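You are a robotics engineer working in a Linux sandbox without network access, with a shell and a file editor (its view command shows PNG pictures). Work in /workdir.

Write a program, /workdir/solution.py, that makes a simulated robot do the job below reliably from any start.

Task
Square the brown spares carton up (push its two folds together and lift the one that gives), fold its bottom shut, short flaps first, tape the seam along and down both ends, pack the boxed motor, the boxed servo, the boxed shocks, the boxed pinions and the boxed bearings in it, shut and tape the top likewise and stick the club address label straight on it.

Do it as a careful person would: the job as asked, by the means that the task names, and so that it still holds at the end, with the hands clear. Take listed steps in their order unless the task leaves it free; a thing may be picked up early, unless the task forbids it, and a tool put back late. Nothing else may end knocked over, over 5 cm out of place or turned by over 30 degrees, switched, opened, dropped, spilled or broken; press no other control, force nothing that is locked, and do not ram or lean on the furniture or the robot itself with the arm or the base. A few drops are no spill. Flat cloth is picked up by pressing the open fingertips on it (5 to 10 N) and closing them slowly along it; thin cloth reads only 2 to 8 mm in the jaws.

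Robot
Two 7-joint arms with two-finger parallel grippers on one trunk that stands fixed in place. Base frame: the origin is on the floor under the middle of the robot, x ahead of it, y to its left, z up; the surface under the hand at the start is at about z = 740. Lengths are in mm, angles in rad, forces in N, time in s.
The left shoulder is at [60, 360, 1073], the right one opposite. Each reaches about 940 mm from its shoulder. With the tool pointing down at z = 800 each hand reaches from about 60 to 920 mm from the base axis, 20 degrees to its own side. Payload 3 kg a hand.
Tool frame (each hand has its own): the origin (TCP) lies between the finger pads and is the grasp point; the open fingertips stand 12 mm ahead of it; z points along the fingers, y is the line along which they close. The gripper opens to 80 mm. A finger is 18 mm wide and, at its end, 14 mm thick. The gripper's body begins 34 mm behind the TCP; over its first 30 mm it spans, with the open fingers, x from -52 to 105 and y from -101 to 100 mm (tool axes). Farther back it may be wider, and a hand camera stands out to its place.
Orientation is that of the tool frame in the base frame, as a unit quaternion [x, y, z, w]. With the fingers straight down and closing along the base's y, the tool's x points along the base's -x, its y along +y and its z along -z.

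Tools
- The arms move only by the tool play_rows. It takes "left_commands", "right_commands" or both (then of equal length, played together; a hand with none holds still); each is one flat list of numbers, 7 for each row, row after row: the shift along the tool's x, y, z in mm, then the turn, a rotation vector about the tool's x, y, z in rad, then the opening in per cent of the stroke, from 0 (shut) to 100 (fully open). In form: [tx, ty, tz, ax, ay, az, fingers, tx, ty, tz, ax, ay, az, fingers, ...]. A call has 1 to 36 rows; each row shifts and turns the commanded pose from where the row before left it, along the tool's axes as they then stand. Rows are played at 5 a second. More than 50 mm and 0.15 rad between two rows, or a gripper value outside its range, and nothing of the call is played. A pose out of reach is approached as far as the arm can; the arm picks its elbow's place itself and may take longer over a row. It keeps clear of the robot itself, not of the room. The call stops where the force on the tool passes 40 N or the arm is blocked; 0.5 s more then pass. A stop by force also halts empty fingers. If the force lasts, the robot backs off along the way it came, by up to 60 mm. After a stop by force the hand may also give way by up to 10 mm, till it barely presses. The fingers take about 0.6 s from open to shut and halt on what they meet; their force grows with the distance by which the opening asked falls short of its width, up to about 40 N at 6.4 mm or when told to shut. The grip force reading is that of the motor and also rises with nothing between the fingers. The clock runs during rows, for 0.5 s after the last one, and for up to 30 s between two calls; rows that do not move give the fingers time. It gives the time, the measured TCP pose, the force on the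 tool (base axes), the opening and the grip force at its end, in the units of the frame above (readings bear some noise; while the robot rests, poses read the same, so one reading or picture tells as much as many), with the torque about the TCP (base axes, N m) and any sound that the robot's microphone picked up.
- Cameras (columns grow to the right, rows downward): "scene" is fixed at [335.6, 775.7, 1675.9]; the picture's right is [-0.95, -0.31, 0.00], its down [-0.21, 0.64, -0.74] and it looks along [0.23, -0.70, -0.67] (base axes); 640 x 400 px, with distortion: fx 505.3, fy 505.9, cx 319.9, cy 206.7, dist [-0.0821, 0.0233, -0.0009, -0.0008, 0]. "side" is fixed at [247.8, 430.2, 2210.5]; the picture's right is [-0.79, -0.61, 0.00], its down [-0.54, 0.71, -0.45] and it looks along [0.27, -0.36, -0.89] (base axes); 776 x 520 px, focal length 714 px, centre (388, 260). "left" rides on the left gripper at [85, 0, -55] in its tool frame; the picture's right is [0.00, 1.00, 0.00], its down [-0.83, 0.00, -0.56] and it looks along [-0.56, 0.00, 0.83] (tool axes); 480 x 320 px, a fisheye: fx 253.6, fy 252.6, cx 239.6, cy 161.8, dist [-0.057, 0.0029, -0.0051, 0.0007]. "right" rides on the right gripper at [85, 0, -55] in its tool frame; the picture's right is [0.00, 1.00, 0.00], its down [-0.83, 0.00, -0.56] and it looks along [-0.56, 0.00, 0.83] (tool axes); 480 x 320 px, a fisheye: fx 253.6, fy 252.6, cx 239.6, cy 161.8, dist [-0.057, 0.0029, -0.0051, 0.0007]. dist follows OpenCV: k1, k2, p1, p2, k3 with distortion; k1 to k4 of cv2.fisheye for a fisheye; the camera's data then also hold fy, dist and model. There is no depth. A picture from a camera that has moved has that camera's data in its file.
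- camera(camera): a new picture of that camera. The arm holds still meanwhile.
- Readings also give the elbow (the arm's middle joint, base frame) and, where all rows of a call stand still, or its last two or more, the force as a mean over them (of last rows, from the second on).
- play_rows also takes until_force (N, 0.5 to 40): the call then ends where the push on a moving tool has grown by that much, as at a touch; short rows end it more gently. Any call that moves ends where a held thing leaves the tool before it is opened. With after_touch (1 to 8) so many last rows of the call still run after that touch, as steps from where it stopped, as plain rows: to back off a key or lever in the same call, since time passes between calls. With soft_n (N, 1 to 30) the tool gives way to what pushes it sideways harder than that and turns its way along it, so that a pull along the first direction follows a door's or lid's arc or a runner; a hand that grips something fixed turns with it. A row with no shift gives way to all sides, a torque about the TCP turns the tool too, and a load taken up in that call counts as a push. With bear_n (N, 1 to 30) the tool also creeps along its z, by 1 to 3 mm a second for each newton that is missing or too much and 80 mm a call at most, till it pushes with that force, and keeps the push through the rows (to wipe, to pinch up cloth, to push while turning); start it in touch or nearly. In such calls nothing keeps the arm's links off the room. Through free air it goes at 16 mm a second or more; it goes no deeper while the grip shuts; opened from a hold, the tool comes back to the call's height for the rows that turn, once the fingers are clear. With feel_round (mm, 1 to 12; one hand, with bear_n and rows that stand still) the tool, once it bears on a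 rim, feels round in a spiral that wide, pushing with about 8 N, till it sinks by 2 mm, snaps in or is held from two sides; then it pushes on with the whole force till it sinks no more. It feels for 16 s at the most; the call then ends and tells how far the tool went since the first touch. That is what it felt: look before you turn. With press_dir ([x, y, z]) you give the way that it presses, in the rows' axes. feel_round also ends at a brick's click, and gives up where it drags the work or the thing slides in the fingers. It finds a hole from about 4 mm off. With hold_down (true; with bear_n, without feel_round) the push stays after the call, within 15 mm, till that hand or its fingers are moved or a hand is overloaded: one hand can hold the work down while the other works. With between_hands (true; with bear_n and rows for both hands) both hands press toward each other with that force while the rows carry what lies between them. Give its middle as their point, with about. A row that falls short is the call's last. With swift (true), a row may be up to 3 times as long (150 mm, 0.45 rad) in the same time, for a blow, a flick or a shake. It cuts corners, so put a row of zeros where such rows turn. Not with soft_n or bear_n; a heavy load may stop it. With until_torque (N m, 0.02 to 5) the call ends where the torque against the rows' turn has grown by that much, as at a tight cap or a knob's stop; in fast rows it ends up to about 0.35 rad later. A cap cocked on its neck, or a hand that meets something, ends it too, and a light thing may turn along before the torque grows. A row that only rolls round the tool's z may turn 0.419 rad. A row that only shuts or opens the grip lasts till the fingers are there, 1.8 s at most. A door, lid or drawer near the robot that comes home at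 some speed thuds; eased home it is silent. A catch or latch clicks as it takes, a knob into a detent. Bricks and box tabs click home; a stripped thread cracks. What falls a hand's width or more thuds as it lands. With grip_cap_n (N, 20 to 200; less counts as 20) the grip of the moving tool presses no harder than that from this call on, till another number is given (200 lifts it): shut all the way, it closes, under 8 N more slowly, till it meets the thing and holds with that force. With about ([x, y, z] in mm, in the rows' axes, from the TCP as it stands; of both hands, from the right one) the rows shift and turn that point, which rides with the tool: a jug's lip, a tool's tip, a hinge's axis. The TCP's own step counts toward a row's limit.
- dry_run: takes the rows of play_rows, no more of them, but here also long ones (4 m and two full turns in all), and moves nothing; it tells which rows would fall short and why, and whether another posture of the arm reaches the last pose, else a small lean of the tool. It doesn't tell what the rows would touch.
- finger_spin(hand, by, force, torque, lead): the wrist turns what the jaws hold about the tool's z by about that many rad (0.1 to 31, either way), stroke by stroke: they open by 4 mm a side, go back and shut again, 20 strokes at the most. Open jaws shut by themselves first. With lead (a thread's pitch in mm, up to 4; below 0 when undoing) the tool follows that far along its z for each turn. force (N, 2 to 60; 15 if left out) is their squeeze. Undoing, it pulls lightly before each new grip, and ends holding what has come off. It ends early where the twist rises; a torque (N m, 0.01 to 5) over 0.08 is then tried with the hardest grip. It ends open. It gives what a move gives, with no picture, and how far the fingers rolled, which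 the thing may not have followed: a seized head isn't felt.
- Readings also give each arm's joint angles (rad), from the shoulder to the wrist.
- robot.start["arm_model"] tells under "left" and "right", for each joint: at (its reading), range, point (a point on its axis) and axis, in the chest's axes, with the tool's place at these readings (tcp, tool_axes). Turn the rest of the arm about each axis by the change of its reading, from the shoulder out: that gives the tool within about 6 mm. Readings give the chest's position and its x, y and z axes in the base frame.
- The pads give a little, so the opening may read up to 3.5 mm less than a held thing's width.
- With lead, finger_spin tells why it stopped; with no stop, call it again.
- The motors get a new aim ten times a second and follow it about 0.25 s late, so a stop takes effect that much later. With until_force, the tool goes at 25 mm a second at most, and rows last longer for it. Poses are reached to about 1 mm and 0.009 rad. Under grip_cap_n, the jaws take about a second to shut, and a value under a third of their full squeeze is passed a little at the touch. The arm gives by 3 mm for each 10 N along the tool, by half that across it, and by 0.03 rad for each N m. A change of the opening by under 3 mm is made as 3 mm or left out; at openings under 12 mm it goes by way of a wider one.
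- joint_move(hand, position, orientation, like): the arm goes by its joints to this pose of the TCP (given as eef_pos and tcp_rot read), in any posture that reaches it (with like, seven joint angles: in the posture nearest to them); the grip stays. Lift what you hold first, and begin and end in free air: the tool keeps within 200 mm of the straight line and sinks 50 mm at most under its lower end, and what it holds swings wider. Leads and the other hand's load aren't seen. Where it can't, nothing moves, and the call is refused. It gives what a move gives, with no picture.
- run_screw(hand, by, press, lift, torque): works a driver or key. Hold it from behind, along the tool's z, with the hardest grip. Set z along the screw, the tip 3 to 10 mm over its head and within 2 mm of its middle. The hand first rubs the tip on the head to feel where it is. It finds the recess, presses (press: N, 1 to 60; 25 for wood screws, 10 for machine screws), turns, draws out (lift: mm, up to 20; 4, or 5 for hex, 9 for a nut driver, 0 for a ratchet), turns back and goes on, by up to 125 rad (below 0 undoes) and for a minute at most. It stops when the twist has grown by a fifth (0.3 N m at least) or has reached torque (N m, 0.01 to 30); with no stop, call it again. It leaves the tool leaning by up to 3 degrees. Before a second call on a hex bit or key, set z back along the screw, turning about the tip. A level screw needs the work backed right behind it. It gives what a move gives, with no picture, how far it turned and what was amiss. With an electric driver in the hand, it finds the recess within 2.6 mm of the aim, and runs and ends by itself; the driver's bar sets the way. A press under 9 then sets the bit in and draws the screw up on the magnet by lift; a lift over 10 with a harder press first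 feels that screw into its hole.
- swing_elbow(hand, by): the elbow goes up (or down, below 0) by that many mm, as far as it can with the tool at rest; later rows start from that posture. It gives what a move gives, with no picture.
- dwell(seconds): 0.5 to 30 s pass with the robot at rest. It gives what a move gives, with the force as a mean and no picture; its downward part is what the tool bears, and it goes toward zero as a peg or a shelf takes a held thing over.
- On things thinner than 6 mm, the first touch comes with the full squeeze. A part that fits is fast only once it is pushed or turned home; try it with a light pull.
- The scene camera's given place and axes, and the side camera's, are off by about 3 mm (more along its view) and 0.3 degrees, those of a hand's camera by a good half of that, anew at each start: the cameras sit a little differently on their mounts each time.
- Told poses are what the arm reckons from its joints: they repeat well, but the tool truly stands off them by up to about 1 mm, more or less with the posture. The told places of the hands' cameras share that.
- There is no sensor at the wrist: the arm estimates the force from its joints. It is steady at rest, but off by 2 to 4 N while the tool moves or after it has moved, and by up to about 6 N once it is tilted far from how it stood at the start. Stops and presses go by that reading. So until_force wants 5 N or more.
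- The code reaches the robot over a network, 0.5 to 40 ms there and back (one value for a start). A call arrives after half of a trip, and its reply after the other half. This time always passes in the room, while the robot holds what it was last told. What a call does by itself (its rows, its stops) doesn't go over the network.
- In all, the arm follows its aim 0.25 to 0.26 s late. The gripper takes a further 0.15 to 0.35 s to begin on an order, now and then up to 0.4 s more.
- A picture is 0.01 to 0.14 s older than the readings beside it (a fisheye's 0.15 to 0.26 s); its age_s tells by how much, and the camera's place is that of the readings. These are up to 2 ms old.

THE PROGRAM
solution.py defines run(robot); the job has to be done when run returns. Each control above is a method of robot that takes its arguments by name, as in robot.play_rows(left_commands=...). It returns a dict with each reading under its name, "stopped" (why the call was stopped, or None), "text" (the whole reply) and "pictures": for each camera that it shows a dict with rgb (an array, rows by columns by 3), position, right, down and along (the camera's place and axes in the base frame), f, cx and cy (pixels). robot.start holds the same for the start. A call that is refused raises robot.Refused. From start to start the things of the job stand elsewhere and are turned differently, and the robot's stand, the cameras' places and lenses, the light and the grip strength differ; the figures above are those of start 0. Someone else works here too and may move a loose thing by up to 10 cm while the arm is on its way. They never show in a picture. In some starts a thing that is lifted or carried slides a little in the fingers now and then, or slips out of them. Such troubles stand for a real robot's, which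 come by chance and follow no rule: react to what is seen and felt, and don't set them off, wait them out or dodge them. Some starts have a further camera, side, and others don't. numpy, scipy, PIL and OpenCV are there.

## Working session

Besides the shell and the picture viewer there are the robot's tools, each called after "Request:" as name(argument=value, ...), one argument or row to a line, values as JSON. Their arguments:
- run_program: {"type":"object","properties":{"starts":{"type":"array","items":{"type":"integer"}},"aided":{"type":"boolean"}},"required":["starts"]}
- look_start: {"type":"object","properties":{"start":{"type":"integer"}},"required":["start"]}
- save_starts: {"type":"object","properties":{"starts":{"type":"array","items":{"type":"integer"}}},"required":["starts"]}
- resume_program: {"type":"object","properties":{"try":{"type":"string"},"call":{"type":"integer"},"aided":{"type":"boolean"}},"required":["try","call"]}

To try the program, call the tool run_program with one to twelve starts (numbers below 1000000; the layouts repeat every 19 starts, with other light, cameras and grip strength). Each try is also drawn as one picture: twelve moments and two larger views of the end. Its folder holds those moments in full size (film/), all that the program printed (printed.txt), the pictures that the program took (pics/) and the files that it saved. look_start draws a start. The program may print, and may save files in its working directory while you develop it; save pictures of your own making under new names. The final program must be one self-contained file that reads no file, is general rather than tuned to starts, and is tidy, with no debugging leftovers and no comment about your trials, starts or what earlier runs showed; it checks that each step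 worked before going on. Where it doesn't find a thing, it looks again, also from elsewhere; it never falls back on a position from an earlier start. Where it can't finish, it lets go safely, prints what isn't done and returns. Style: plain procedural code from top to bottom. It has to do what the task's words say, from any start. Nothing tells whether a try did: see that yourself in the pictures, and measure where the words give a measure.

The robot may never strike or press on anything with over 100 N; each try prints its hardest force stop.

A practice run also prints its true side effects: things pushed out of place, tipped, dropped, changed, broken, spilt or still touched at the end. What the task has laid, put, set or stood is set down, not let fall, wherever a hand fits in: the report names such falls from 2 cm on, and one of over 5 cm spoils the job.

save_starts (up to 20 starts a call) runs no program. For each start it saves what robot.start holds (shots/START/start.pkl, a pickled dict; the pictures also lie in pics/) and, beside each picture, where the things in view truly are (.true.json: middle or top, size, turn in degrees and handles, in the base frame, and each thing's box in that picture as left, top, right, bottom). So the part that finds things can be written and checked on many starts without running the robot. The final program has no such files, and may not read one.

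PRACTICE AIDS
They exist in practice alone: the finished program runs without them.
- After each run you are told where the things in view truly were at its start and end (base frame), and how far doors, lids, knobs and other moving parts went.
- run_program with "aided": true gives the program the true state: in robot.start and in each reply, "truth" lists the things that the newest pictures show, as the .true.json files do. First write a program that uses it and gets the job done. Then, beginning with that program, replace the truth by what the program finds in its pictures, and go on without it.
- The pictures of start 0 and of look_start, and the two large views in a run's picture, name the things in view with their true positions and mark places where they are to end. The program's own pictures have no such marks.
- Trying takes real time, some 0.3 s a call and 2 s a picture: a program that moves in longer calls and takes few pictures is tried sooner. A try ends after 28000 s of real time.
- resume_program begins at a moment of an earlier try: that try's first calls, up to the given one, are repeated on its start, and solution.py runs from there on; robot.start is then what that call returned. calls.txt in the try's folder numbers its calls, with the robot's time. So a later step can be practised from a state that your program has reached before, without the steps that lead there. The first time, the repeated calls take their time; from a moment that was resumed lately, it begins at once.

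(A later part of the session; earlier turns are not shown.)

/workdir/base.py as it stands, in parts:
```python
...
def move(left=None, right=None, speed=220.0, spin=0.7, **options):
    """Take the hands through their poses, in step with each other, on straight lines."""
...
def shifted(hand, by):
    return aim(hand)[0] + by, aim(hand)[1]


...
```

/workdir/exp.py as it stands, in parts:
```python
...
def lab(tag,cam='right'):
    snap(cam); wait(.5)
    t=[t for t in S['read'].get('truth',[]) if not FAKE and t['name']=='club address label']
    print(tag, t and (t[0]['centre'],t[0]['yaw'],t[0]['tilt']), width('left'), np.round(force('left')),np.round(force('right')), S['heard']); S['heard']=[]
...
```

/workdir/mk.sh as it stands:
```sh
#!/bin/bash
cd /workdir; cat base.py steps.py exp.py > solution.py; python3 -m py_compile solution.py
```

```bash
cd /workdir && cat steps.py && cat exp.py
```

```text
CORNER = [-9, 0, 12]
FLAP = 70


def square_up(base, u, top=132):
    """base: the middle of the lower long wall on the table; u: from the fixed fold to the one that gives."""
    hinge = base + 100 * u + 4 * Z

    def stay(t):
        lean = np.interp(t, [0, 35, 75], [10, 10, 24])
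        R = tool(-Z * cos(lean) + u * sin(lean), -u)
        squeeze = np.interp(t, [0, 15, 35, 70, 82, 90, 100], [6, 6, 1, -3, -3, -18, -45])
        return at(base + (-100 + squeeze) * u + (0.5 + 18 * sin(lean)) * Z, R, CORNER)

    def give(t):
        R = tool(-Z * cos(10) - u * sin(10), u)
        squeeze = np.interp(t, [0, 15, 35, 80], [6, 6, 2, 0])
        sink = np.interp(t, [0, 30, 70, 81, 98, 112, 130], [-0.5, 0, 3, 11, 11, 5, 3])
        return at(hinge + (140 - sink) * (cos(t) * u + sin(t) * Z) - squeeze * u + 0.5 * Z, R, CORNER)

    a, b = stay(2), give(2)
    S['grip'].update(left=48, right=48)
    move((a[0] - 13 * u + 90 * Z, a[1]), (b[0] + 13 * u + 90 * Z, b[1]))
    move((a[0] - 13 * u, a[1]), (b[0] + 13 * u, b[1]), speed=100)
    move(a, b, speed=15); show('squeezed')
    ts = np.arange(2, 21, 2)
    move([stay(t) for t in ts], [give(t) for t in ts], speed=20); show('20')
    ts = np.arange(20, 101, 2)
    move([stay(t) for t in ts], [give(t) for t in ts], speed=45); show('100')
    move(shifted('left', 60 * Z - 20 * u), speed=120)
    move(shifted('left', -100 * u + 60 * Z), speed=120); show('free')
    move(right=[give(t) for t in np.arange(100, top + 1, 2)], speed=60); show('most')
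    wait(20)
    move(right=[give(t) for t in np.arange(top, 119, -2)], speed=60); show('120')
    move(right=[(give(t)[0]+(120-t)*.3*Z,give(t)[1]) for t in np.arange(120, 89, -2)], speed=40); show('90')
    move(right=shifted('right', 40 * Z), speed=60); show('done')


def flip(middle, e, half, turn, end, tilts, roll0=0):
    """Squeeze the carton between both hands along e (from the right hand to the left one) and roll it about e."""
    def poses(share, reach, lift=True):
        angle = turn * share
        tilt = np.interp(share, np.linspace(0, 1, len(tilts)), tilts)
        x = rot(e, roll0 + angle) @ Z
        c = middle + (end - middle) * share
        out = []
        for hand in HANDS:
            inward = -SIDE[hand] * e
            R = tool(inward * cos(tilt) - x * sin(tilt), x)
            out.append((c - inward * (reach + 12 * cos(tilt) + 9 * abs(sin(tilt))) + x * 12 * sin(tilt), R))
        return out
    return poses


def turn_over(top, a, end):
    """Squeeze the long walls between both hands and roll the carton over onto its taped bottom."""
    b = np.cross(Z, a)
    poses = flip(top - 67 * Z, b, 74, 180, end, [-18, 0, 25], -180)
    raised = lambda share, reach, up: [(p + up * Z, R) for p, R in poses(share, reach)]
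    S['grip'].update(left=50, right=50)
    travel(*raised(0, 135, 190)); joints()
    move(*raised(0, 105, 0), speed=150); joints()
    move(*raised(0, 69, 0), speed=30); show('squeezed')
    shares = np.linspace(0, 1, 19)
    way = [raised(s, 69, np.interp(s, [0, 0.3, 0.6, 1], [35, 85, 85, 25])) for s in shares]
    move(*way[0], speed=50)
    move(*zip(*way), speed=80, spin=0.5); show('turned'); joints()
    move(*raised(1, 69, 0), speed=25); show('down')
    move(*raised(1, 90, 0), speed=40); show('off')
    move(*raised(1, 130, 170))


def pusher(hinge, out, lean, reach, up):
    """Fingertips `reach` outside a hinge and `up` above it, the hand leaning outward."""
    R = tool(-Z * cos(lean) - out * sin(lean), out)
    return at(hinge + reach * out + up * Z, R, [0, 0, 12])


def on_flap(hinge, out, lean, angle, radius, face=1):
    """Fingertips on a flap that is folded inward by `angle`; face 1 is its outside, -1 its inside."""
    if face * (angle + lean) < 0 and face > 0:
        # The flap leans out farther than the fingers do, so its edge rests against their sides.
        past = FLAP - radius
        return pusher(hinge, out, lean, -FLAP * sin(angle) - past * sin(lean) + 11 * cos(lean),
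                      FLAP * cos(angle) - past * cos(lean) - 11 * sin(lean))
    off = face * (2 + 9 * abs(cos(angle + lean)))
    return pusher(hinge, out, lean, -radius * sin(angle) + off * cos(angle), radius * cos(angle) + off * sin(angle))


def both(make, outs, rows, **options):
    return move(*[[make(o, *r) for r in rows] for o in outs], **options)


def wait(seconds):
    S['read'] = S['robot'].dwell(seconds=seconds)


def turn_carton(top, a, end):
    """Pinch the far long flap and draw the standing carton round till its seam points ahead."""
    by = np.degrees(np.arctan2(a[1], -a[0]))
    def grip(share, up):
        along = rot(Z, by * share) @ a
        return top + (end - top) * share + 72 * np.cross(along, Z) + (54 + up) * Z, tool(-Z, along)
    S['grip'].update(left=40)
    travel(left=grip(0, 60)); joints()
    move(left=grip(0, 0), speed=100)
    jaws(left=0); show('grip')
    move(left=[grip(s, 1) for s in np.linspace(0, 1, 13)], speed=80, spin=0.5); show('turned')
    jaws(left=40)
    move(left=grip(1, 60)); show('off')


def spread(rim, out, half, opening, most):
    """Bend two opposite flaps outward, the left hand's one toward `out`."""
    outs = (out, -out)
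    S['grip'].update(left=opening, right=opening)
    inner = 28 if half < 80 else 16
    free = lambda o, reach, up: pusher(rim + half * o, o, inner if reach < 0 else 15, reach, up)
    flap = lambda o, angle, r: on_flap(rim + half * o, o, np.interp(angle, [-70, -15], [10, inner]), angle, r, -1)
    travel(*[free(o, -25, 100) for o in outs]); joints()
    both(free, outs, [(-25, 50)], speed=80); show('in')
    both(flap, outs, [(a, 55) for a in range(-15, -most - 1, -10)], speed=60); show('most')
    both(flap, outs, [(a, 55) for a in range(10 - most, -24, 10)], speed=80)
    both(free, outs, [(5, 110)], speed=120); show('out')


def fold_short(top, a, most):
    outs = (a, -a)
    S['grip'].update(left=60, right=60)
    free = lambda o, reach, up: pusher(top + 102 * o - 4 * Z, o, 3 if reach else 18, reach, up)
    flap = lambda o, angle: on_flap(top + 102 * o - 4 * Z, o, np.interp(angle, [-70, 0, 70, 100, 150], [3, 8, 22, 22, 17]), angle,
                                    np.interp(angle, [0, 70, 130], [52, 42, 36]))
    travel(*[free(o, 86, 95) for o in outs]); joints()
    both(free, outs, [(86, 6)], speed=100); show('in')
    both(flap, outs, [(t,) for t in range(-70, 1, 10)], speed=60); show('0')
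    both(flap, outs, [(t,) for t in range(0, 91, 10)], speed=60); show('90')
    both(flap, outs, [(t,) for t in np.linspace(90, most, 7)], speed=40); show('most')
    wait(12)
    both(flap, outs, [(t,) for t in np.linspace(most, 50, 10)], speed=50); show('60')
    both(free, outs, [(0, 110)], speed=120); show('out')


def fold_long(top, b):
    outs = (b, -b)
    S['grip'].update(left=80, right=80)
    free = lambda o, reach, up: pusher(top + 72 * o, o, 12, reach, up)
    flap = lambda o, angle, r: on_flap(top + 72 * o, o, np.interp(angle, [0, 60], [12, 35]), angle, r)
    travel(*[free(o, 78, 110) for o in outs]); joints()
    both(free, outs, [(78, 32)], speed=100); show('in')
    both(free, outs, [(30, 38)], speed=60)
    both(flap, outs, [(t, 42) for t in range(0, 93, 4)], speed=50); show('90')
    wait(10)
    both(flap, outs, [(t, 42) for t in range(90, 29, -10)], speed=60); show('30')
    both(free, outs, [(20, 110)], speed=120); show('out')


GUN_TILT = 15
GUN_GRIP = np.array([-35.0, -18.0, 2.0]), tool([-sin(GUN_TILT), 0, -cos(GUN_TILT)], -X)
ROLLER = np.array([141.5, -51.0, 0.0])


def gun_pose(point, a, lean):
    """The hand's pose that has the roller's middle at a point and the handle leaning back against a."""
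    gx, gy = a * sin(lean) - Z * cos(lean), a * cos(lean) + Z * sin(lean)
    G = np.column_stack([gx, gy, np.cross(gx, gy)])
    return point + G @ (GUN_GRIP[0] - ROLLER), G @ GUN_GRIP[1]


def gun_raised(centre, yaw, share):
    """The hand's pose with the gun turned that share of the way to upright, its nose drawn back along the table."""
    nose, flat = np.array([141.5, -51.0, -27.0]), rot(Z, yaw)
    upright = gun_pose(Z, X, 0)[1] @ GUN_GRIP[1].T
    G = between((Z, flat), (Z, upright), share)[1]
    spot = np.array([*centre[:2], 767.0]) + flat @ nose + [-330 * share, 80 * share, 12 * np.hypot(*G[2, :2]) + min(30 * share, 1.5)]
    return spot + G @ (GUN_GRIP[0] - nose), G @ GUN_GRIP[1]


def take_gun(centre, yaw):
    """Grip the handle hard against the roll, and stand the gun on its nose so that its weight cannot twist it in the jaws."""
    centre = centre + 3 * heading(yaw)[:2]
    p, R = gun_raised(centre, yaw, 0)
    behind = p - 13 * heading(yaw)
    S['grip'].update(right=44)
    travel(right=(behind + 200 * Z, R))
    move(right=(behind + 30 * Z, R), speed=150)
    move(right=[(behind, R), (p, R)], speed=40); g('at gun')
    jaws(right=0); g('grip')
    move(right=[gun_raised(centre, yaw, t) for t in np.linspace(0, 0.6, 13)], speed=100, spin=0.4); g('raised')
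    move(right=gun_pose(np.array([centre[0] - 90, centre[1] + 70, 900]), X, 0), speed=150); g('lifted')
    return centre, yaw


def put_gun(centre, yaw):
    travel(right=gun_pose(np.array([centre[0] - 90, centre[1] + 70, 900]), X, 0))
    move(right=gun_raised(centre, yaw, 0.6), speed=120)
    move(right=[gun_raised(centre, yaw, t) for t in np.linspace(0.6, 0, 13)], speed=100, spin=0.4); g('down')
    jaws(right=44)
    move(right=shifted('right', -8 * heading(yaw)), speed=60)
    move(right=shifted('right', 200 * Z))


def tape_wall(edge, out, a, lean, depths, press):
    """Roll along an end wall, pressing harder at each stretch until the tape is heard to come off the roll."""
    for depth in depths:
        S['heard'] = []
        for _ in range(8):
            move(right=gun_pose(edge - depth * Z + (12 - press) * out, a, lean), speed=40); g('%d %.1f %s' % (depth, press, S['heard']))
            if 'rip' in S['heard']:
                break
            press += 1.5
        else:
            raise Failed('the tape does not take on an end wall')


def tape(top, a):
    b = np.cross(Z, a)
    face = top + 2 * Z
    roller = lambda along, up, lean: gun_pose(face + along * a + up * Z, a, lean)
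    across = lambda up: pusher(top - 78 * a, -a, 20, 0, up)
    beside = lambda reach, up: pusher(top + 58 * b, b, 40, reach, up)
    S['grip'].update(left=60)
    travel(left=across(90))
    move(left=[across(50), across(-3)], speed=50)
    travel(right=roller(130, 70, -15))
    move(right=[roller(128, 0, -35), roller(125, -52, -42)], speed=80)
    tape_wall(face + 104 * a, a, a, -42, (47, 31, 10), 0)
    move(right=[roller(104 + 14 * cos(t), 14 * sin(t), t * 0.52 - 42) for t in range(0, 91, 15)] + [roller(92, 16, 5)], speed=60)
    S['heard'], free, up = [], force('right')[2], 14.0
    for _ in range(8):
        move(right=roller(90, up, 5), speed=20); g('top %.1f' % up)
        push = force('right')[2] - free
        up -= np.clip((9 - push) / 2.4, -3, 2.5)
        if push > 5:
            break
    move(right=roller(25, up, 5), speed=40); g('mid %s' % S['heard'])
    move(left=shifted('left', 25 * Z), speed=60)
    move(left=shifted('left', 50 * Z + 120 * b - 20 * a))
    travel(left=beside(30, 60))
    move(left=[beside(0, 25), beside(0, -1)], speed=40)
    move(right=roller(-98, up, 5), speed=40); g('end %s' % S['heard'])
    radius = up + 3.5
    move(right=[roller(-104 - radius * sin(t), radius * cos(t), 5 + t * 0.77) for t in range(0, 91, 15)], speed=80); g('corner')
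    tape_wall(face - 104 * a, -a, a, 75, (10, 31, 47), 18 - radius)
    S['heard'] = []
    move(right=roller(-102 - radius, -60, 45), speed=60)
    move(right=roller(-102 - radius, -60, 35), speed=20); g('blade')
    move(right=roller(-102 - radius, -44, 38), speed=25); g('cut %s' % S['heard'])
    move(right=[roller(-145, -40, 38), roller(-145, 70, 20)], speed=120); g('away %s' % S['heard'])
    move(left=shifted('left', 25 * Z), speed=60)
    move(left=shifted('left', 60 * Z + 100 * b))


def g(tag):
    r=S['read']
    print(tag,'w',r['right_gripper_width'],r['right_grasp_force'],'F',np.round(force('right')),'T',np.round(r['right_ft_torque'],1)[1],'L',np.round(force('left')), np.round(r['right_joint angles'],1)[[3,5,6]])
STAGE=0
FAKE=False
def lab(tag,cam='right'):
    snap(cam); wait(.5)
    t=[t for t in S['read'].get('truth',[]) if not FAKE and t['name']=='club address label']
    print(tag, t and (t[0]['centre'],t[0]['yaw'],t[0]['tilt']), width('left'), np.round(force('left')),np.round(force('right')), S['heard']); S['heard']=[]
def run(robot):
    begin(robot)
    top=np.array([572,-91,843.]); a=X; b=Y; pitch=45
    spot=top+28*b+2.5*Z
    R=tool(a*cos(pitch)-Z*sin(pitch),b)
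    held=lambda t,up=0: at(spot+57*a+94*(-a*cos(t)+Z*sin(t))+up*Z,R,[0,0,12])
    S['grip'].update(left=0,right=40)
    travel(right=camera_pose(np.array([760,-200,1000.]),[930,-170,850],Z)); snap('right')
    travel(right=camera_pose(np.array([590,-290,930.]),[570,-60,860],-Z))
    move(left=shifted('left',50*Z))
    travel(left=held(56,40)); lab('over')
    move(left=held(56,0),speed=30); lab('touch')
    move(left=[held(t) for t in range(56,29,-4)],speed=30); lab('32')
    move(left=[held(t) for t in np.linspace(32,9,6)],speed=30); lab('9')
    press=lambda x,up: pusher(spot+x*a,a,28,0,up+4)
    travel(right=pusher(spot+120*a-120*b,heading(-45),15,0,120))
    travel(right=press(44,40)); move(right=press(44,-3),speed=30); lab('pressed','left')
    S['grip'].update(left=14)
    move(left=shifted('left',5*Z+4*a),speed=10); jaws(left=14); lab('open','left')
    move(left=shifted('left',-40*a+5*Z),speed=20); lab('back','left')
    move(left=shifted('left',-80*a+60*Z),speed=80); 
    move(right=press(0,-3),speed=30); lab('wiped','left')
    move(right=press(-48,-3),speed=30); lab('wiped','left')
    move(right=press(-48,60),speed=60); lab('end','left')
```

```bash
cd /workdir; cat fake.py; cat vis.py; cat things.py; cat last.py
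```

```text
"""Kinematic dry check of solution.py (no contact)."""
import sys, pickle, runpy, numpy as np, ik, json
from scipy.spatial.transform import Rotation as Rot
class Refused(Exception): pass
class Fake:
    Refused=Refused
    def __init__(s,start):
        s.start=pickle.load(open(f'shots/{start}/start.pkl','rb'))
        s.start['truth']=json.load(open(f'shots/{start}/pics/000_scene.true.json'))
        s.r=dict(s.start); s.q={h:np.array(s.r[h+'_joint angles']) for h in ('left','right')}
        s.aim={h:(np.array(s.r[h+'_eef_pos']),Rot.from_quat(s.r[h+'_tcp_rot']).as_matrix()) for h in s.q}
        s.n=0; s.t=0
    def out(s):
        for h in s.q:
            s.r[h+'_eef_pos']=list(s.aim[h][0]); s.r[h+'_tcp_rot']=list(Rot.from_matrix(s.aim[h][1]).as_quat()); s.r[h+'_joint angles']=list(s.q[h])
        s.r.update(stopped=None,text='',clock=s.t); s.n+=1; return dict(s.r)
    def play_rows(s,**k):
        for h in s.q:
            if h+'_commands' not in k: continue
            rows=np.reshape(k[h+'_commands'],(-1,7)); assert 1<=len(rows)<=36
            worst=(9,0);miss=0
            for r in rows:
                assert np.linalg.norm(r[:3])<=50 and np.linalg.norm(r[3:6])<=0.15 and 0<=r[6]<=100,r
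                p,R=s.aim[h]; s.aim[h]=p+R@r[:3],R@Rot.from_rotvec(r[3:6]).as_matrix()
                s.q[h],e,a=ik.ik(h,*s.aim[h],s.q[h],it=14,null=0.05); miss=max(miss,e+a*100)
                m=np.minimum(s.q[h]-ik.LO,ik.HI-s.q[h]); worst=min(worst,(m.min(),m.argmin()+1))
            s.r[h+'_gripper_width']=rows[-1][6]*.8
            if worst[0]<0.2 or miss>1: print('   [fake] call',s.n+1,[f.name for f in __import__('traceback').extract_stack()[2:] if f.name not in('move','play','play_rows','travel','both')][-1:],h,'margin %.2f J%d'%worst,'miss %.0f'%miss,np.round(s.q[h],1))
        s.t+=len(rows)/5+.5
        return s.out()
    def joint_move(s,hand,position,orientation,like=None):
        p,R=np.array(position),Rot.from_quat(orientation).as_matrix()
        c=ik.sols(hand,p,R,12)
        if not c: raise Refused('no posture')
        s.q[hand]=min(c,key=lambda q:np.linalg.norm(q-(like or s.q[hand]))); s.aim[hand]=p,R; s.t+=3
        return s.out()
    def dwell(s,seconds): s.t+=seconds; return s.out()
    def camera(s,camera): return {'pictures':s.start['pictures']}
if __name__=='__main__':
    f=Fake(int(sys.argv[1]) if len(sys.argv)>1 else 8)
    g=runpy.run_path('solution.py'); g['run'].__globals__['show']=lambda *a:None
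    g['run'].__globals__['STAGE']=0; g['run'].__globals__['FAKE']=True; g['run'].__globals__['joints']=lambda *a:None
    g['run'](f); print('fake time',f.t,'calls',f.n)
import numpy as np, cv2, json
from PIL import Image
def load(path):
    path=path[:-4] if path.endswith('.png') else path
    c=json.load(open(path+'.json')); c['rgb']=np.array(Image.open(path+'.png').convert('RGB')); return c
def project(c, P):
    P=np.asarray(P,float)
    q=(P-c['position'])@np.array([c['right'],c['down'],c['along']],float).T
    d=c.get('dist',[0]*5)
    if c.get('model')=='fisheye':
        r=np.maximum(np.hypot(q[...,0],q[...,1]),1e-9); t=np.arctan2(r,q[...,2]); t2=t*t
        k=t*(1+t2*(d[0]+t2*(d[1]+t2*(d[2]+t2*d[3]))))/r
        x,y=q[...,0]*k,q[...,1]*k
    else:
        z=np.maximum(q[...,2],1e-3); a,b=q[...,0]/z,q[...,1]/z; r2=a*a+b*b
        k=1+r2*(d[0]+r2*(d[1]+r2*d[4]))
        x=a*k+2*d[2]*a*b+d[3]*(r2+2*a*a); y=b*k+d[2]*(r2+2*b*b)+2*d[3]*a*b
    return np.stack([c['cx']+c['f']*x,c['cy']+c.get('fy',c['f'])*y],-1)
def ray(c,uv):
    K=np.array([[c['f'],0,c['cx']],[0,c.get('fy',c['f']),c['cy']],[0,0,1]])
    uv=np.array(uv,float).reshape(-1,1,2)
    if c.get('model')=='fisheye': n=cv2.fisheye.undistortPoints(uv,K,np.array(c['dist'],float))
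    else: n=cv2.undistortPoints(uv,K,np.array(c.get('dist',[0]*5),float))
    d=np.c_[n.reshape(-1,2),np.ones(len(n))]@np.array([c['right'],c['down'],c['along']],float)
    return d/np.linalg.norm(d,axis=1)[:,None]
def ortho(c,o,ex,ey,xr,yr,res):
    xs=np.arange(xr[0],xr[1],res); ys=np.arange(yr[1],yr[0],-res)
    P=np.array(o,float)+xs[None,:,None]*np.array(ex)+ys[:,None,None]*np.array(ey)
    uv=project(c,P).astype(np.float32)
    return cv2.remap(c['rgb'],uv[...,0],uv[...,1],cv2.INTER_CUBIC)
def grid(im,xr,yr,res,st=20):
    im=im.copy(); ov=im.copy()
    for x in range(int(np.ceil(xr[0]/st))*st,int(xr[1]),st):
        i=int(round((x-xr[0])/res)); cv2.line(ov,(i,0),(i,im.shape[0]),(0,255,255),1)
    for y in range(int(np.ceil(yr[0]/st))*st,int(yr[1]),st):
        j=int(round((yr[1]-y)/res)); cv2.line(ov,(0,j),(im.shape[1],j),(0,255,255),1)
    im=cv2.addWeighted(im,.8,ov,.2,0)
    for x in range(int(np.ceil(xr[0]/st))*st,int(xr[1]),st):
        cv2.putText(im,str(x),(int((x-xr[0])/res)+1,10),0,.35,(255,255,0),1)
    for y in range(int(np.ceil(yr[0]/st))*st,int(yr[1]),st):
        cv2.putText(im,str(y),(0,int((yr[1]-y)/res)-1),0,.35,(255,255,0),1)
    return im
def save(p,im): Image.fromarray(im).save(p)
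import json,glob,numpy as np,cv2
from vis import *
def things(n):
    d={}
    for f in glob.glob(f'shots/{n}/pics/*.true.json'):
        j=json.load(open(f)); j=j['things'] if isinstance(j,dict) and 'things' in j else j
        if isinstance(j,dict): j=[v for v in j.values() if isinstance(v,list) and v and isinstance(v[0],dict)][0]
        for t in j: d[t['name']]=t
    return d
if __name__=='__main__':
  for n in range(19):
    d=things(n)
    f=lambda k:(str([int(x) for x in d[k]['centre'][:2]]+[int(d[k]['yaw'])]).replace(' ','') if k in d else '-')
    print(n,'C',f('brown spares carton'),'G',f('red tape gun'),'L',f('club address label'),*[f('boxed '+b) for b in ('motor','servo','shocks','pinions','bearings')], 'side' if glob.glob(f'shots/{n}/pics/*side.png') else '')
  print(sorted(set(k for n in range(19) for k in things(n) if 'carton' not in k)))
  print(things(8)['boxed motor'])
import sys,glob
from PIL import Image
d=sorted(glob.glob('runs/*'))[-1]
n=int(sys.argv[1]); cols=int(sys.argv[2]); crop=eval(sys.argv[3]) if len(sys.argv)>3 else (260,60,620,300)
f=sorted(glob.glob(d+'/pics/*.png'))[-n:]
ims=[Image.open(x) for x in f]
ims=[(m.crop(crop) if 'side' in x else m).resize((480,320),Image.LANCZOS) for m,x in zip(ims,f)]
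W=Image.new('RGB',(480*cols,320*((n+cols-1)//cols)))
for i,m in enumerate(ims): W.paste(m,(480*(i%cols),320*(i//cols)))
W.save('v/a.png'); print([x.split('/')[-1] for x in f])
```

```bash
cd /workdir && sed -i "/760,-200,1000/d" exp.py && ./mk.sh && python3 fake.py 8 2>&1 | tail -8
```

```text
9 [] 0.0 [0. 0. 0.] [0. 0. 0.] []
pressed [] 0.0 [0. 0. 0.] [0. 0. 0.] []
open [] 14.0 [0. 0. 0.] [0. 0. 0.] []
back [] 14.0 [0. 0. 0.] [0. 0. 0.] []
wiped [] 14.0 [0. 0. 0.] [0. 0. 0.] []
wiped [] 14.0 [0. 0. 0.] [0. 0. 0.] []
end [] 14.0 [0. 0. 0.] [0. 0. 0.] []
fake time 36.400000000000006 calls 26
```

Request:
resume_program(
  try="058_start8",
  call=303,
  aided=true,
)

```text
start 8: the program ran to its end; ended at 648 s after 36 calls; force stops 0; side effects: boxed motor was let fall 3 cm into its place; boxed servo was let fall 5 cm into its place; boxed shocks was let fall 5 cm into its place; picture: runs/059_start8/film.png
truly, at the start (base frame, mm): brown spares carton middle [549.0, -82.0, 742.0], turned -92.0 degrees; boxed motor middle [483.0, 188.0, 760.0], turned 128.0 degrees; brown spares carton inside top [504.0, -81.0, 813.0], turned -92.0 degrees; boxed servo middle [605.0, 142.0, 753.0], turned -39.0 degrees; boxed shocks middle [710.0, 103.0, 751.0], turned 34.0 degrees; boxed pinions middle [419.0, 65.0, 750.0], turned -47.0 degrees; boxed bearings middle [762.0, -72.0, 752.0], turned -163.0 degrees; club address label middle [848.0, 153.0, 815.0], turned -89.0 degrees; brown spares carton back top flap middle [630.0, -225.0, 751.0], turned to 0.0 degrees (shut 90.0, open 0.0); brown spares carton right top flap middle [625.0, -255.0, 744.0], turned to -0.0 degrees (shut 90.0, open 0.0); brown spares carton back wall middle [544.0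, -222.0, 751.0], turned to 178.0 degrees (shut 90.0, open 0.0); brown spares carton right wall middle [543.0, -253.0, 744.0], turned to 2.0 degrees (shut 90.0, open 0.0); red tape gun middle [674.0, -398.0, 769.0], turned 10.0 degrees; brown spares carton front top flap middle [635.0, -85.0, 742.0], turned to 0.0 degrees (shut 90.0, open 0.0); brown spares carton back bottom flap middle [458.0, -219.0, 751.0], turned to 0.0 degrees (shut 90.0, open 0.0); brown spares carton left top flap middle [632.0, -55.0, 748.0], turned to 0.0 degrees (shut 90.0, open 0.0)
truly, at the end (base frame, mm): brown spares carton middle [505.0, -168.0, 792.0], turned -171.0 degrees; club address label middle [489.0, -69.0, 845.0], turned -81.0 degrees; brown spares carton back top flap middle [489.0, -61.0, 843.0], turned to 90.2 degrees (shut 90.0, open 0.0); brown spares carton left top flap middle [560.0, -87.0, 839.0], turned to 89.9 degrees (shut 90.0, open 0.0); brown spares carton front top flap middle [500.0, -133.0, 843.0], turned to 90.2 degrees (shut 90.0, open 0.0); brown spares carton right top flap middle [429.0, -107.0, 839.0], turned to 89.9 degrees (shut 90.0, open 0.0); brown spares carton back wall middle [484.0, -26.0, 792.0], turned to 90.3 degrees (shut 90.0, open 0.0); brown spares carton left wall middle [595.0, -82.0, 792.0], turned to 89.7 degrees (shut 90.0, open 0.0); brown spares carton right wall middle [394.0, -112.0, 792.0], turned to 89.7 degrees (shut 90.0, open 0.0); blue battery strap middle [598.0, 255.0, 747.0], turned 0.0 degrees; red tape gun middle [679.0, -399.0, 769.0], turned 10.0 degrees; red finned motor clamp middle [732.0, 257.0, 757.0], turned -90.0 degrees; long stick pack middle [578.0, 319.0, 752.0], turned 0.0 degrees; label feeder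 middle [874.0, 153.0, 777.0], turned -89.0 degrees; carton leaflet middle [961.0, -172.0, 873.0], turned -87.0 degrees
truly, parts that move: brown spares carton back top flap turns from 90 (shut) to 0 (open) degrees: 0 at the start, 0 to 90.3 on the way, 90.2 at the end; brown spares carton right top flap turns from 90 (shut) to 0 (open) degrees: -0 at the start, -0 to 90 on the way, 89.9 at the end; brown spares carton back wall turns from 90 (shut) to 0 (open) degrees: 178 at the start, 90.3 to 178 on the way, 90.3 at the end; brown spares carton right wall turns from 90 (shut) to 0 (open) degrees: 2 at the start, 2 to 89.7 on the way, 89.7 at the end; brown spares carton front top flap turns from 90 (shut) to 0 (open) degrees: 0 at the start, 0 to 90.3 on the way, 90.2 at the end; brown spares carton back bottom flap turns from 90 (shut) to 0 (open) degrees: 0 at the start, 0 to 90 on the way, 90 at the end; brown spares carton left top flap turns from 90 (shut) to 0 (open) degrees: 0 at the start, 0 to 90 on the way, 89.9 at the end; rear right buggy wheel turns from 0 (shut) to 360 (open) degrees: -0 at the start, -0 to -0 on the way, -0 at the end
over ([598.0, -63.0, 931.0], -90.0, 55) 0.4 [ 1. -1. -0.] [-1.  1.  2.] []
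touch ([599.0, -62.0, 891.0], -90.0, 55) 0.4 [ 1. -1. -1.] [-1.  1.  1.] []
32 ([584.0, -62.0, 877.0], -90.0, 34) 0.4 [ 0. -1. -1.] [-0.  0.  1.] []
9 ([576.0, -62.0, 859.0], -90.0, 1) 0.4 [ 2. -1. -1.] [-0.  0.  1.] []
pressed ([576.0, -62.0, 858.0], -90.0, 0) 0.4 [-0.  0. -5.] [-2. -1.  7.] []
open ([576.0, -63.0, 858.0], -89.0, 0) 14.4 [ 2. -2. -1.] [-1. -1.  7.] []
back ([571.0, -63.0, 848.0], -89.0, 0) 14.4 [ 0. -1. -1.] [-1. -1.  7.] []
wiped ([532.0, -66.0, 848.0], -85.0, 0) 14.4 [ 1. -2. -0.] [4. 2. 4.] []
wiped ([490.0, -69.0, 848.0], -81.0, 0) 14.4 [ 1. -1. -1.] [3. 0. 5.] []
end ([489.0, -69.0, 845.0], -81.0, 0) 14.4 [ 1. -0. -1.] [ 0.  1. -0.] []
```

```bash
cd /workdir && python3 last.py 10 4
```

```text
['360_right.png', '364_right.png', '367_right.png', '370_right.png', '375_left.png', '379_left.png', '382_left.png', '386_left.png', '389_left.png', '393_left.png']
```

View /workdir/v/a.png

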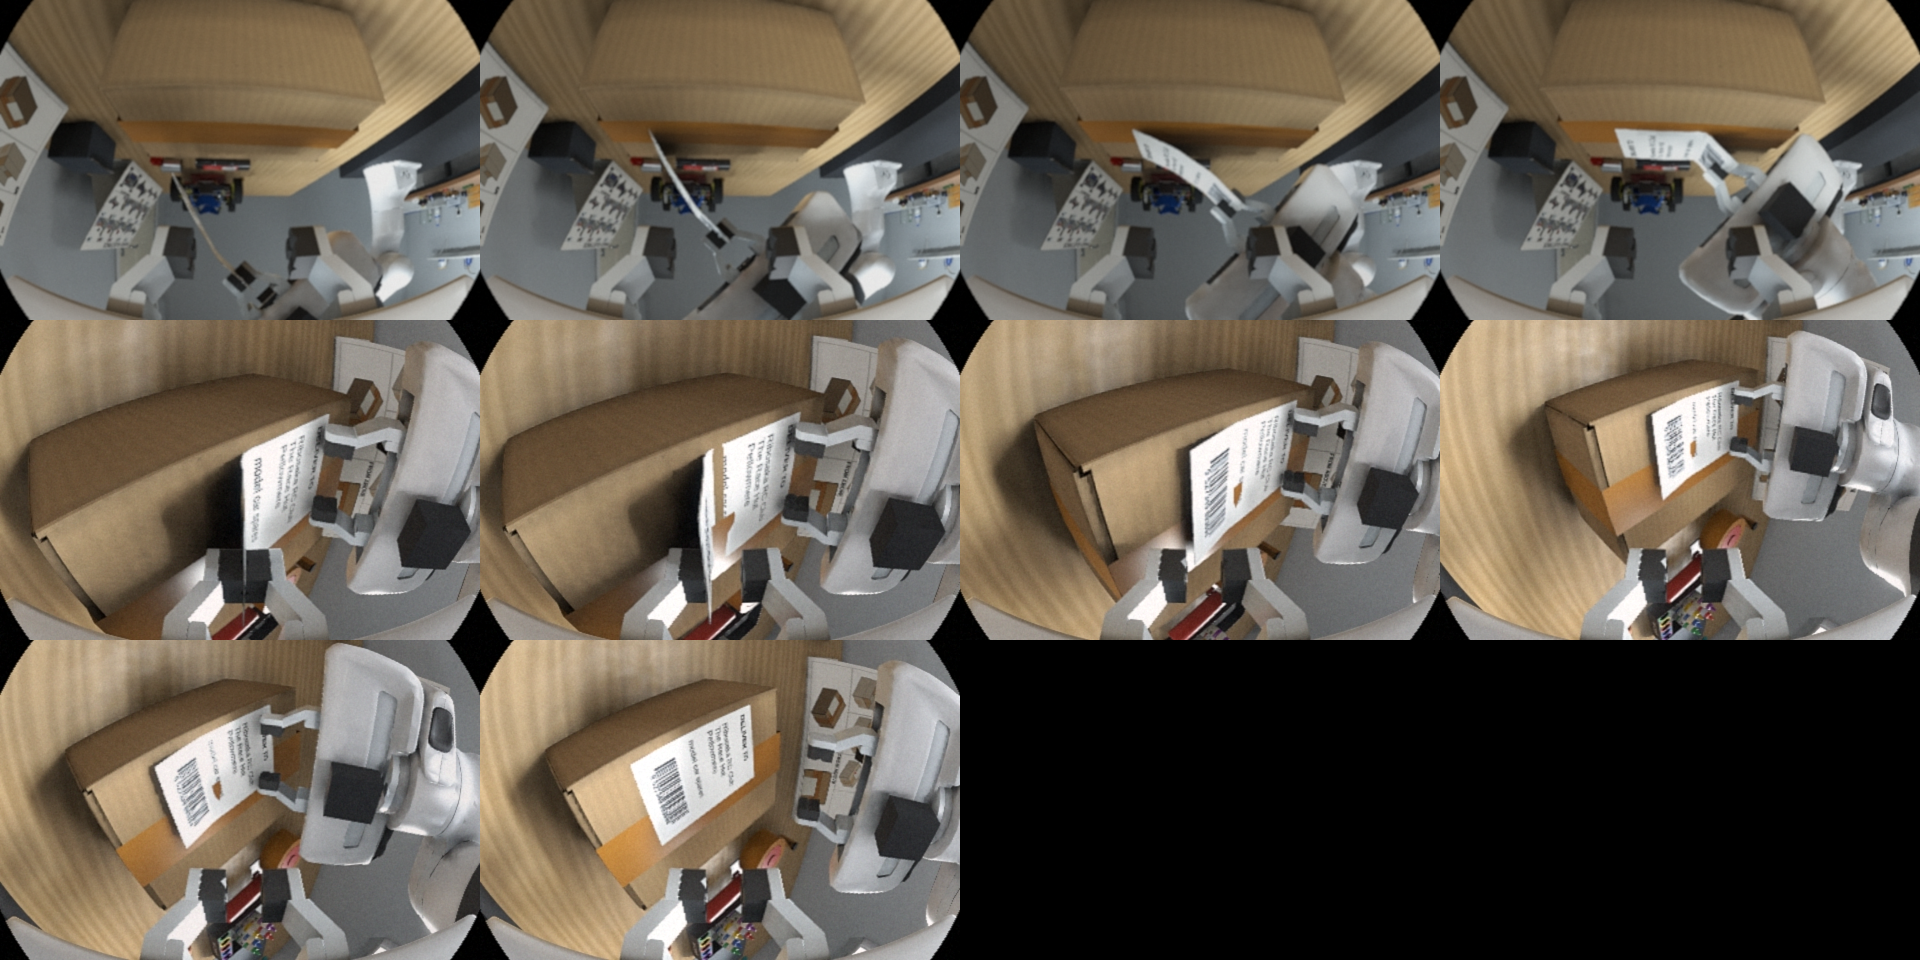

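```bash
cd /workdir
python3 - <<'E'
s=open('exp.py').read()
i=s.index("    move(right=press(0,-3)")
s=s[:i]+'''    for x in (22,0,-22,-44):
        move(right=[shifted('right',12*Z),press(x,9)],speed=80); move(right=press(x,-4),speed=30); lab('dab%d'%x,'left')
    move(right=press(-44,60),speed=60); lab('end','left')
'''
s=s.replace("lab('over')","").replace("; lab('touch')","").replace("; lab('32')","").replace("; lab('9')","").replace("held(56,40)); ","held(56,40))")
open('exp.py','w').write(s)
E
./mk.sh
```

```text
(no output)
```

Request:
resume_program(
  try="058_start8",
  call=303,
  aided=true,
)

```text
start 8: the program ran to its end; ended at 650 s after 38 calls; force stops 0; side effects: boxed motor was let fall 3 cm into its place; boxed servo was let fall 5 cm into its place; boxed shocks was let fall 5 cm into its place; picture: runs/060_start8/film.png
truly, at the start (base frame, mm): brown spares carton middle [549.0, -82.0, 742.0], turned -92.0 degrees; boxed motor middle [483.0, 188.0, 760.0], turned 128.0 degrees; brown spares carton inside top [504.0, -81.0, 813.0], turned -92.0 degrees; boxed servo middle [605.0, 142.0, 753.0], turned -39.0 degrees; boxed shocks middle [710.0, 103.0, 751.0], turned 34.0 degrees; boxed pinions middle [419.0, 65.0, 750.0], turned -47.0 degrees; boxed bearings middle [762.0, -72.0, 752.0], turned -163.0 degrees; club address label middle [848.0, 153.0, 815.0], turned -89.0 degrees; brown spares carton back top flap middle [630.0, -225.0, 751.0], turned to 0.0 degrees (shut 90.0, open 0.0); brown spares carton right top flap middle [625.0, -255.0, 744.0], turned to -0.0 degrees (shut 90.0, open 0.0); brown spares carton back wall middle [544.0, -222.0, 751.0], turned to 178.0 degrees (shut 90.0, open 0.0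); brown spares carton right wall middle [543.0, -253.0, 744.0], turned to 2.0 degrees (shut 90.0, open 0.0); red tape gun middle [674.0, -398.0, 769.0], turned 10.0 degrees; brown spares carton front top flap middle [635.0, -85.0, 742.0], turned to 0.0 degrees (shut 90.0, open 0.0); brown spares carton back bottom flap middle [458.0, -219.0, 751.0], turned to 0.0 degrees (shut 90.0, open 0.0); brown spares carton left top flap middle [632.0, -55.0, 748.0], turned to 0.0 degrees (shut 90.0, open 0.0)
truly, at the end (base frame, mm): brown spares carton middle [572.0, -162.0, 792.0], turned 180.0 degrees; club address label middle [570.0, -62.0, 845.0], turned -89.0 degrees; brown spares carton back top flap middle [571.0, -54.0, 843.0], turned to 90.2 degrees (shut 90.0, open 0.0); brown spares carton right top flap middle [505.0, -90.0, 839.0], turned to 89.9 degrees (shut 90.0, open 0.0); brown spares carton front top flap middle [572.0, -126.0, 843.0], turned to 90.2 degrees (shut 90.0, open 0.0); brown spares carton left top flap middle [638.0, -90.0, 839.0], turned to 89.9 degrees (shut 90.0, open 0.0); brown spares carton back wall middle [572.0, -18.0, 792.0], turned to 90.3 degrees (shut 90.0, open 0.0); brown spares carton right wall middle [470.0, -90.0, 792.0], turned to 89.7 degrees (shut 90.0, open 0.0); blue battery strap middle [598.0, 255.0, 747.0], turned 0.0 degrees; red tape gun middle [679.0, -399.0, 769.0], turned 10.0 degrees; red finned motor clamp middle [732.0, 257.0, 757.0], turned -90.0 degrees; long stick pack middle [578.0, 319.0, 752.0], turned 0.0 degrees; label feeder middle [874.0, 153.0, 777.0], turned -89.0 degrees; carton leaflet middle [961.0, -172.0, 873.0], turned -87.0 degrees
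truly, parts that move: brown spares carton back top flap turns from 90 (shut) to 0 (open) degrees: 0 at the start, 0 to 90.3 on the way, 90.2 at the end; brown spares carton right top flap turns from 90 (shut) to 0 (open) degrees: -0 at the start, -0 to 90 on the way, 89.9 at the end; brown spares carton back wall turns from 90 (shut) to 0 (open) degrees: 178 at the start, 90.3 to 178 on the way, 90.3 at the end; brown spares carton right wall turns from 90 (shut) to 0 (open) degrees: 2 at the start, 2 to 89.7 on the way, 89.7 at the end; brown spares carton front top flap turns from 90 (shut) to 0 (open) degrees: 0 at the start, 0 to 90.3 on the way, 90.2 at the end; brown spares carton back bottom flap turns from 90 (shut) to 0 (open) degrees: 0 at the start, 0 to 0 on the way, 0 at the end; brown spares carton left top flap turns from 90 (shut) to 0 (open) degrees: 0 at the start, 0 to 90 on the way, 89.9 at the end; brown spares carton left wall turns from 90 (shut) to 0 (open) degrees: 89.7 at the start, 89.7 to 89.7 on the way, 89.7 at the end
pressed ([575.0, -62.0, 859.0], -89.0, 2) 0.4 [ 0.  0. -5.] [-2.  0.  6.] []
open ([575.0, -62.0, 859.0], -89.0, 0) 14.4 [ 0. -1. -2.] [-1.  1.  6.] []
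back ([570.0, -62.0, 845.0], -89.0, 0) 14.4 [ 1. -1. -1.] [-1.  1.  6.] []
dab22 ([570.0, -62.0, 845.0], -89.0, 0) 14.4 [ 1. -1. -1.] [-3. -2.  8.] []
dab0 ([570.0, -62.0, 845.0], -89.0, 0) 14.4 [ 0. -0. -0.] [-3. -2. 11.] []
dab-22 ([570.0, -62.0, 845.0], -89.0, 0) 14.4 [ 0. -1. -1.] [-3. -2. 10.] []
dab-44 ([570.0, -62.0, 845.0], -89.0, 0) 14.4 [-0. -2. -1.] [-2. -0.  9.] []
end ([570.0, -62.0, 845.0], -89.0, 0) 14.4 [ 0. -2.  0.] [ 0.  1. -1.] []
```

```bash
cd /workdir && python3 last.py 8 4
```

```text
['367_left.png', '371_left.png', '374_left.png', '379_left.png', '384_left.png', '388_left.png', '392_left.png', '395_left.png']
```

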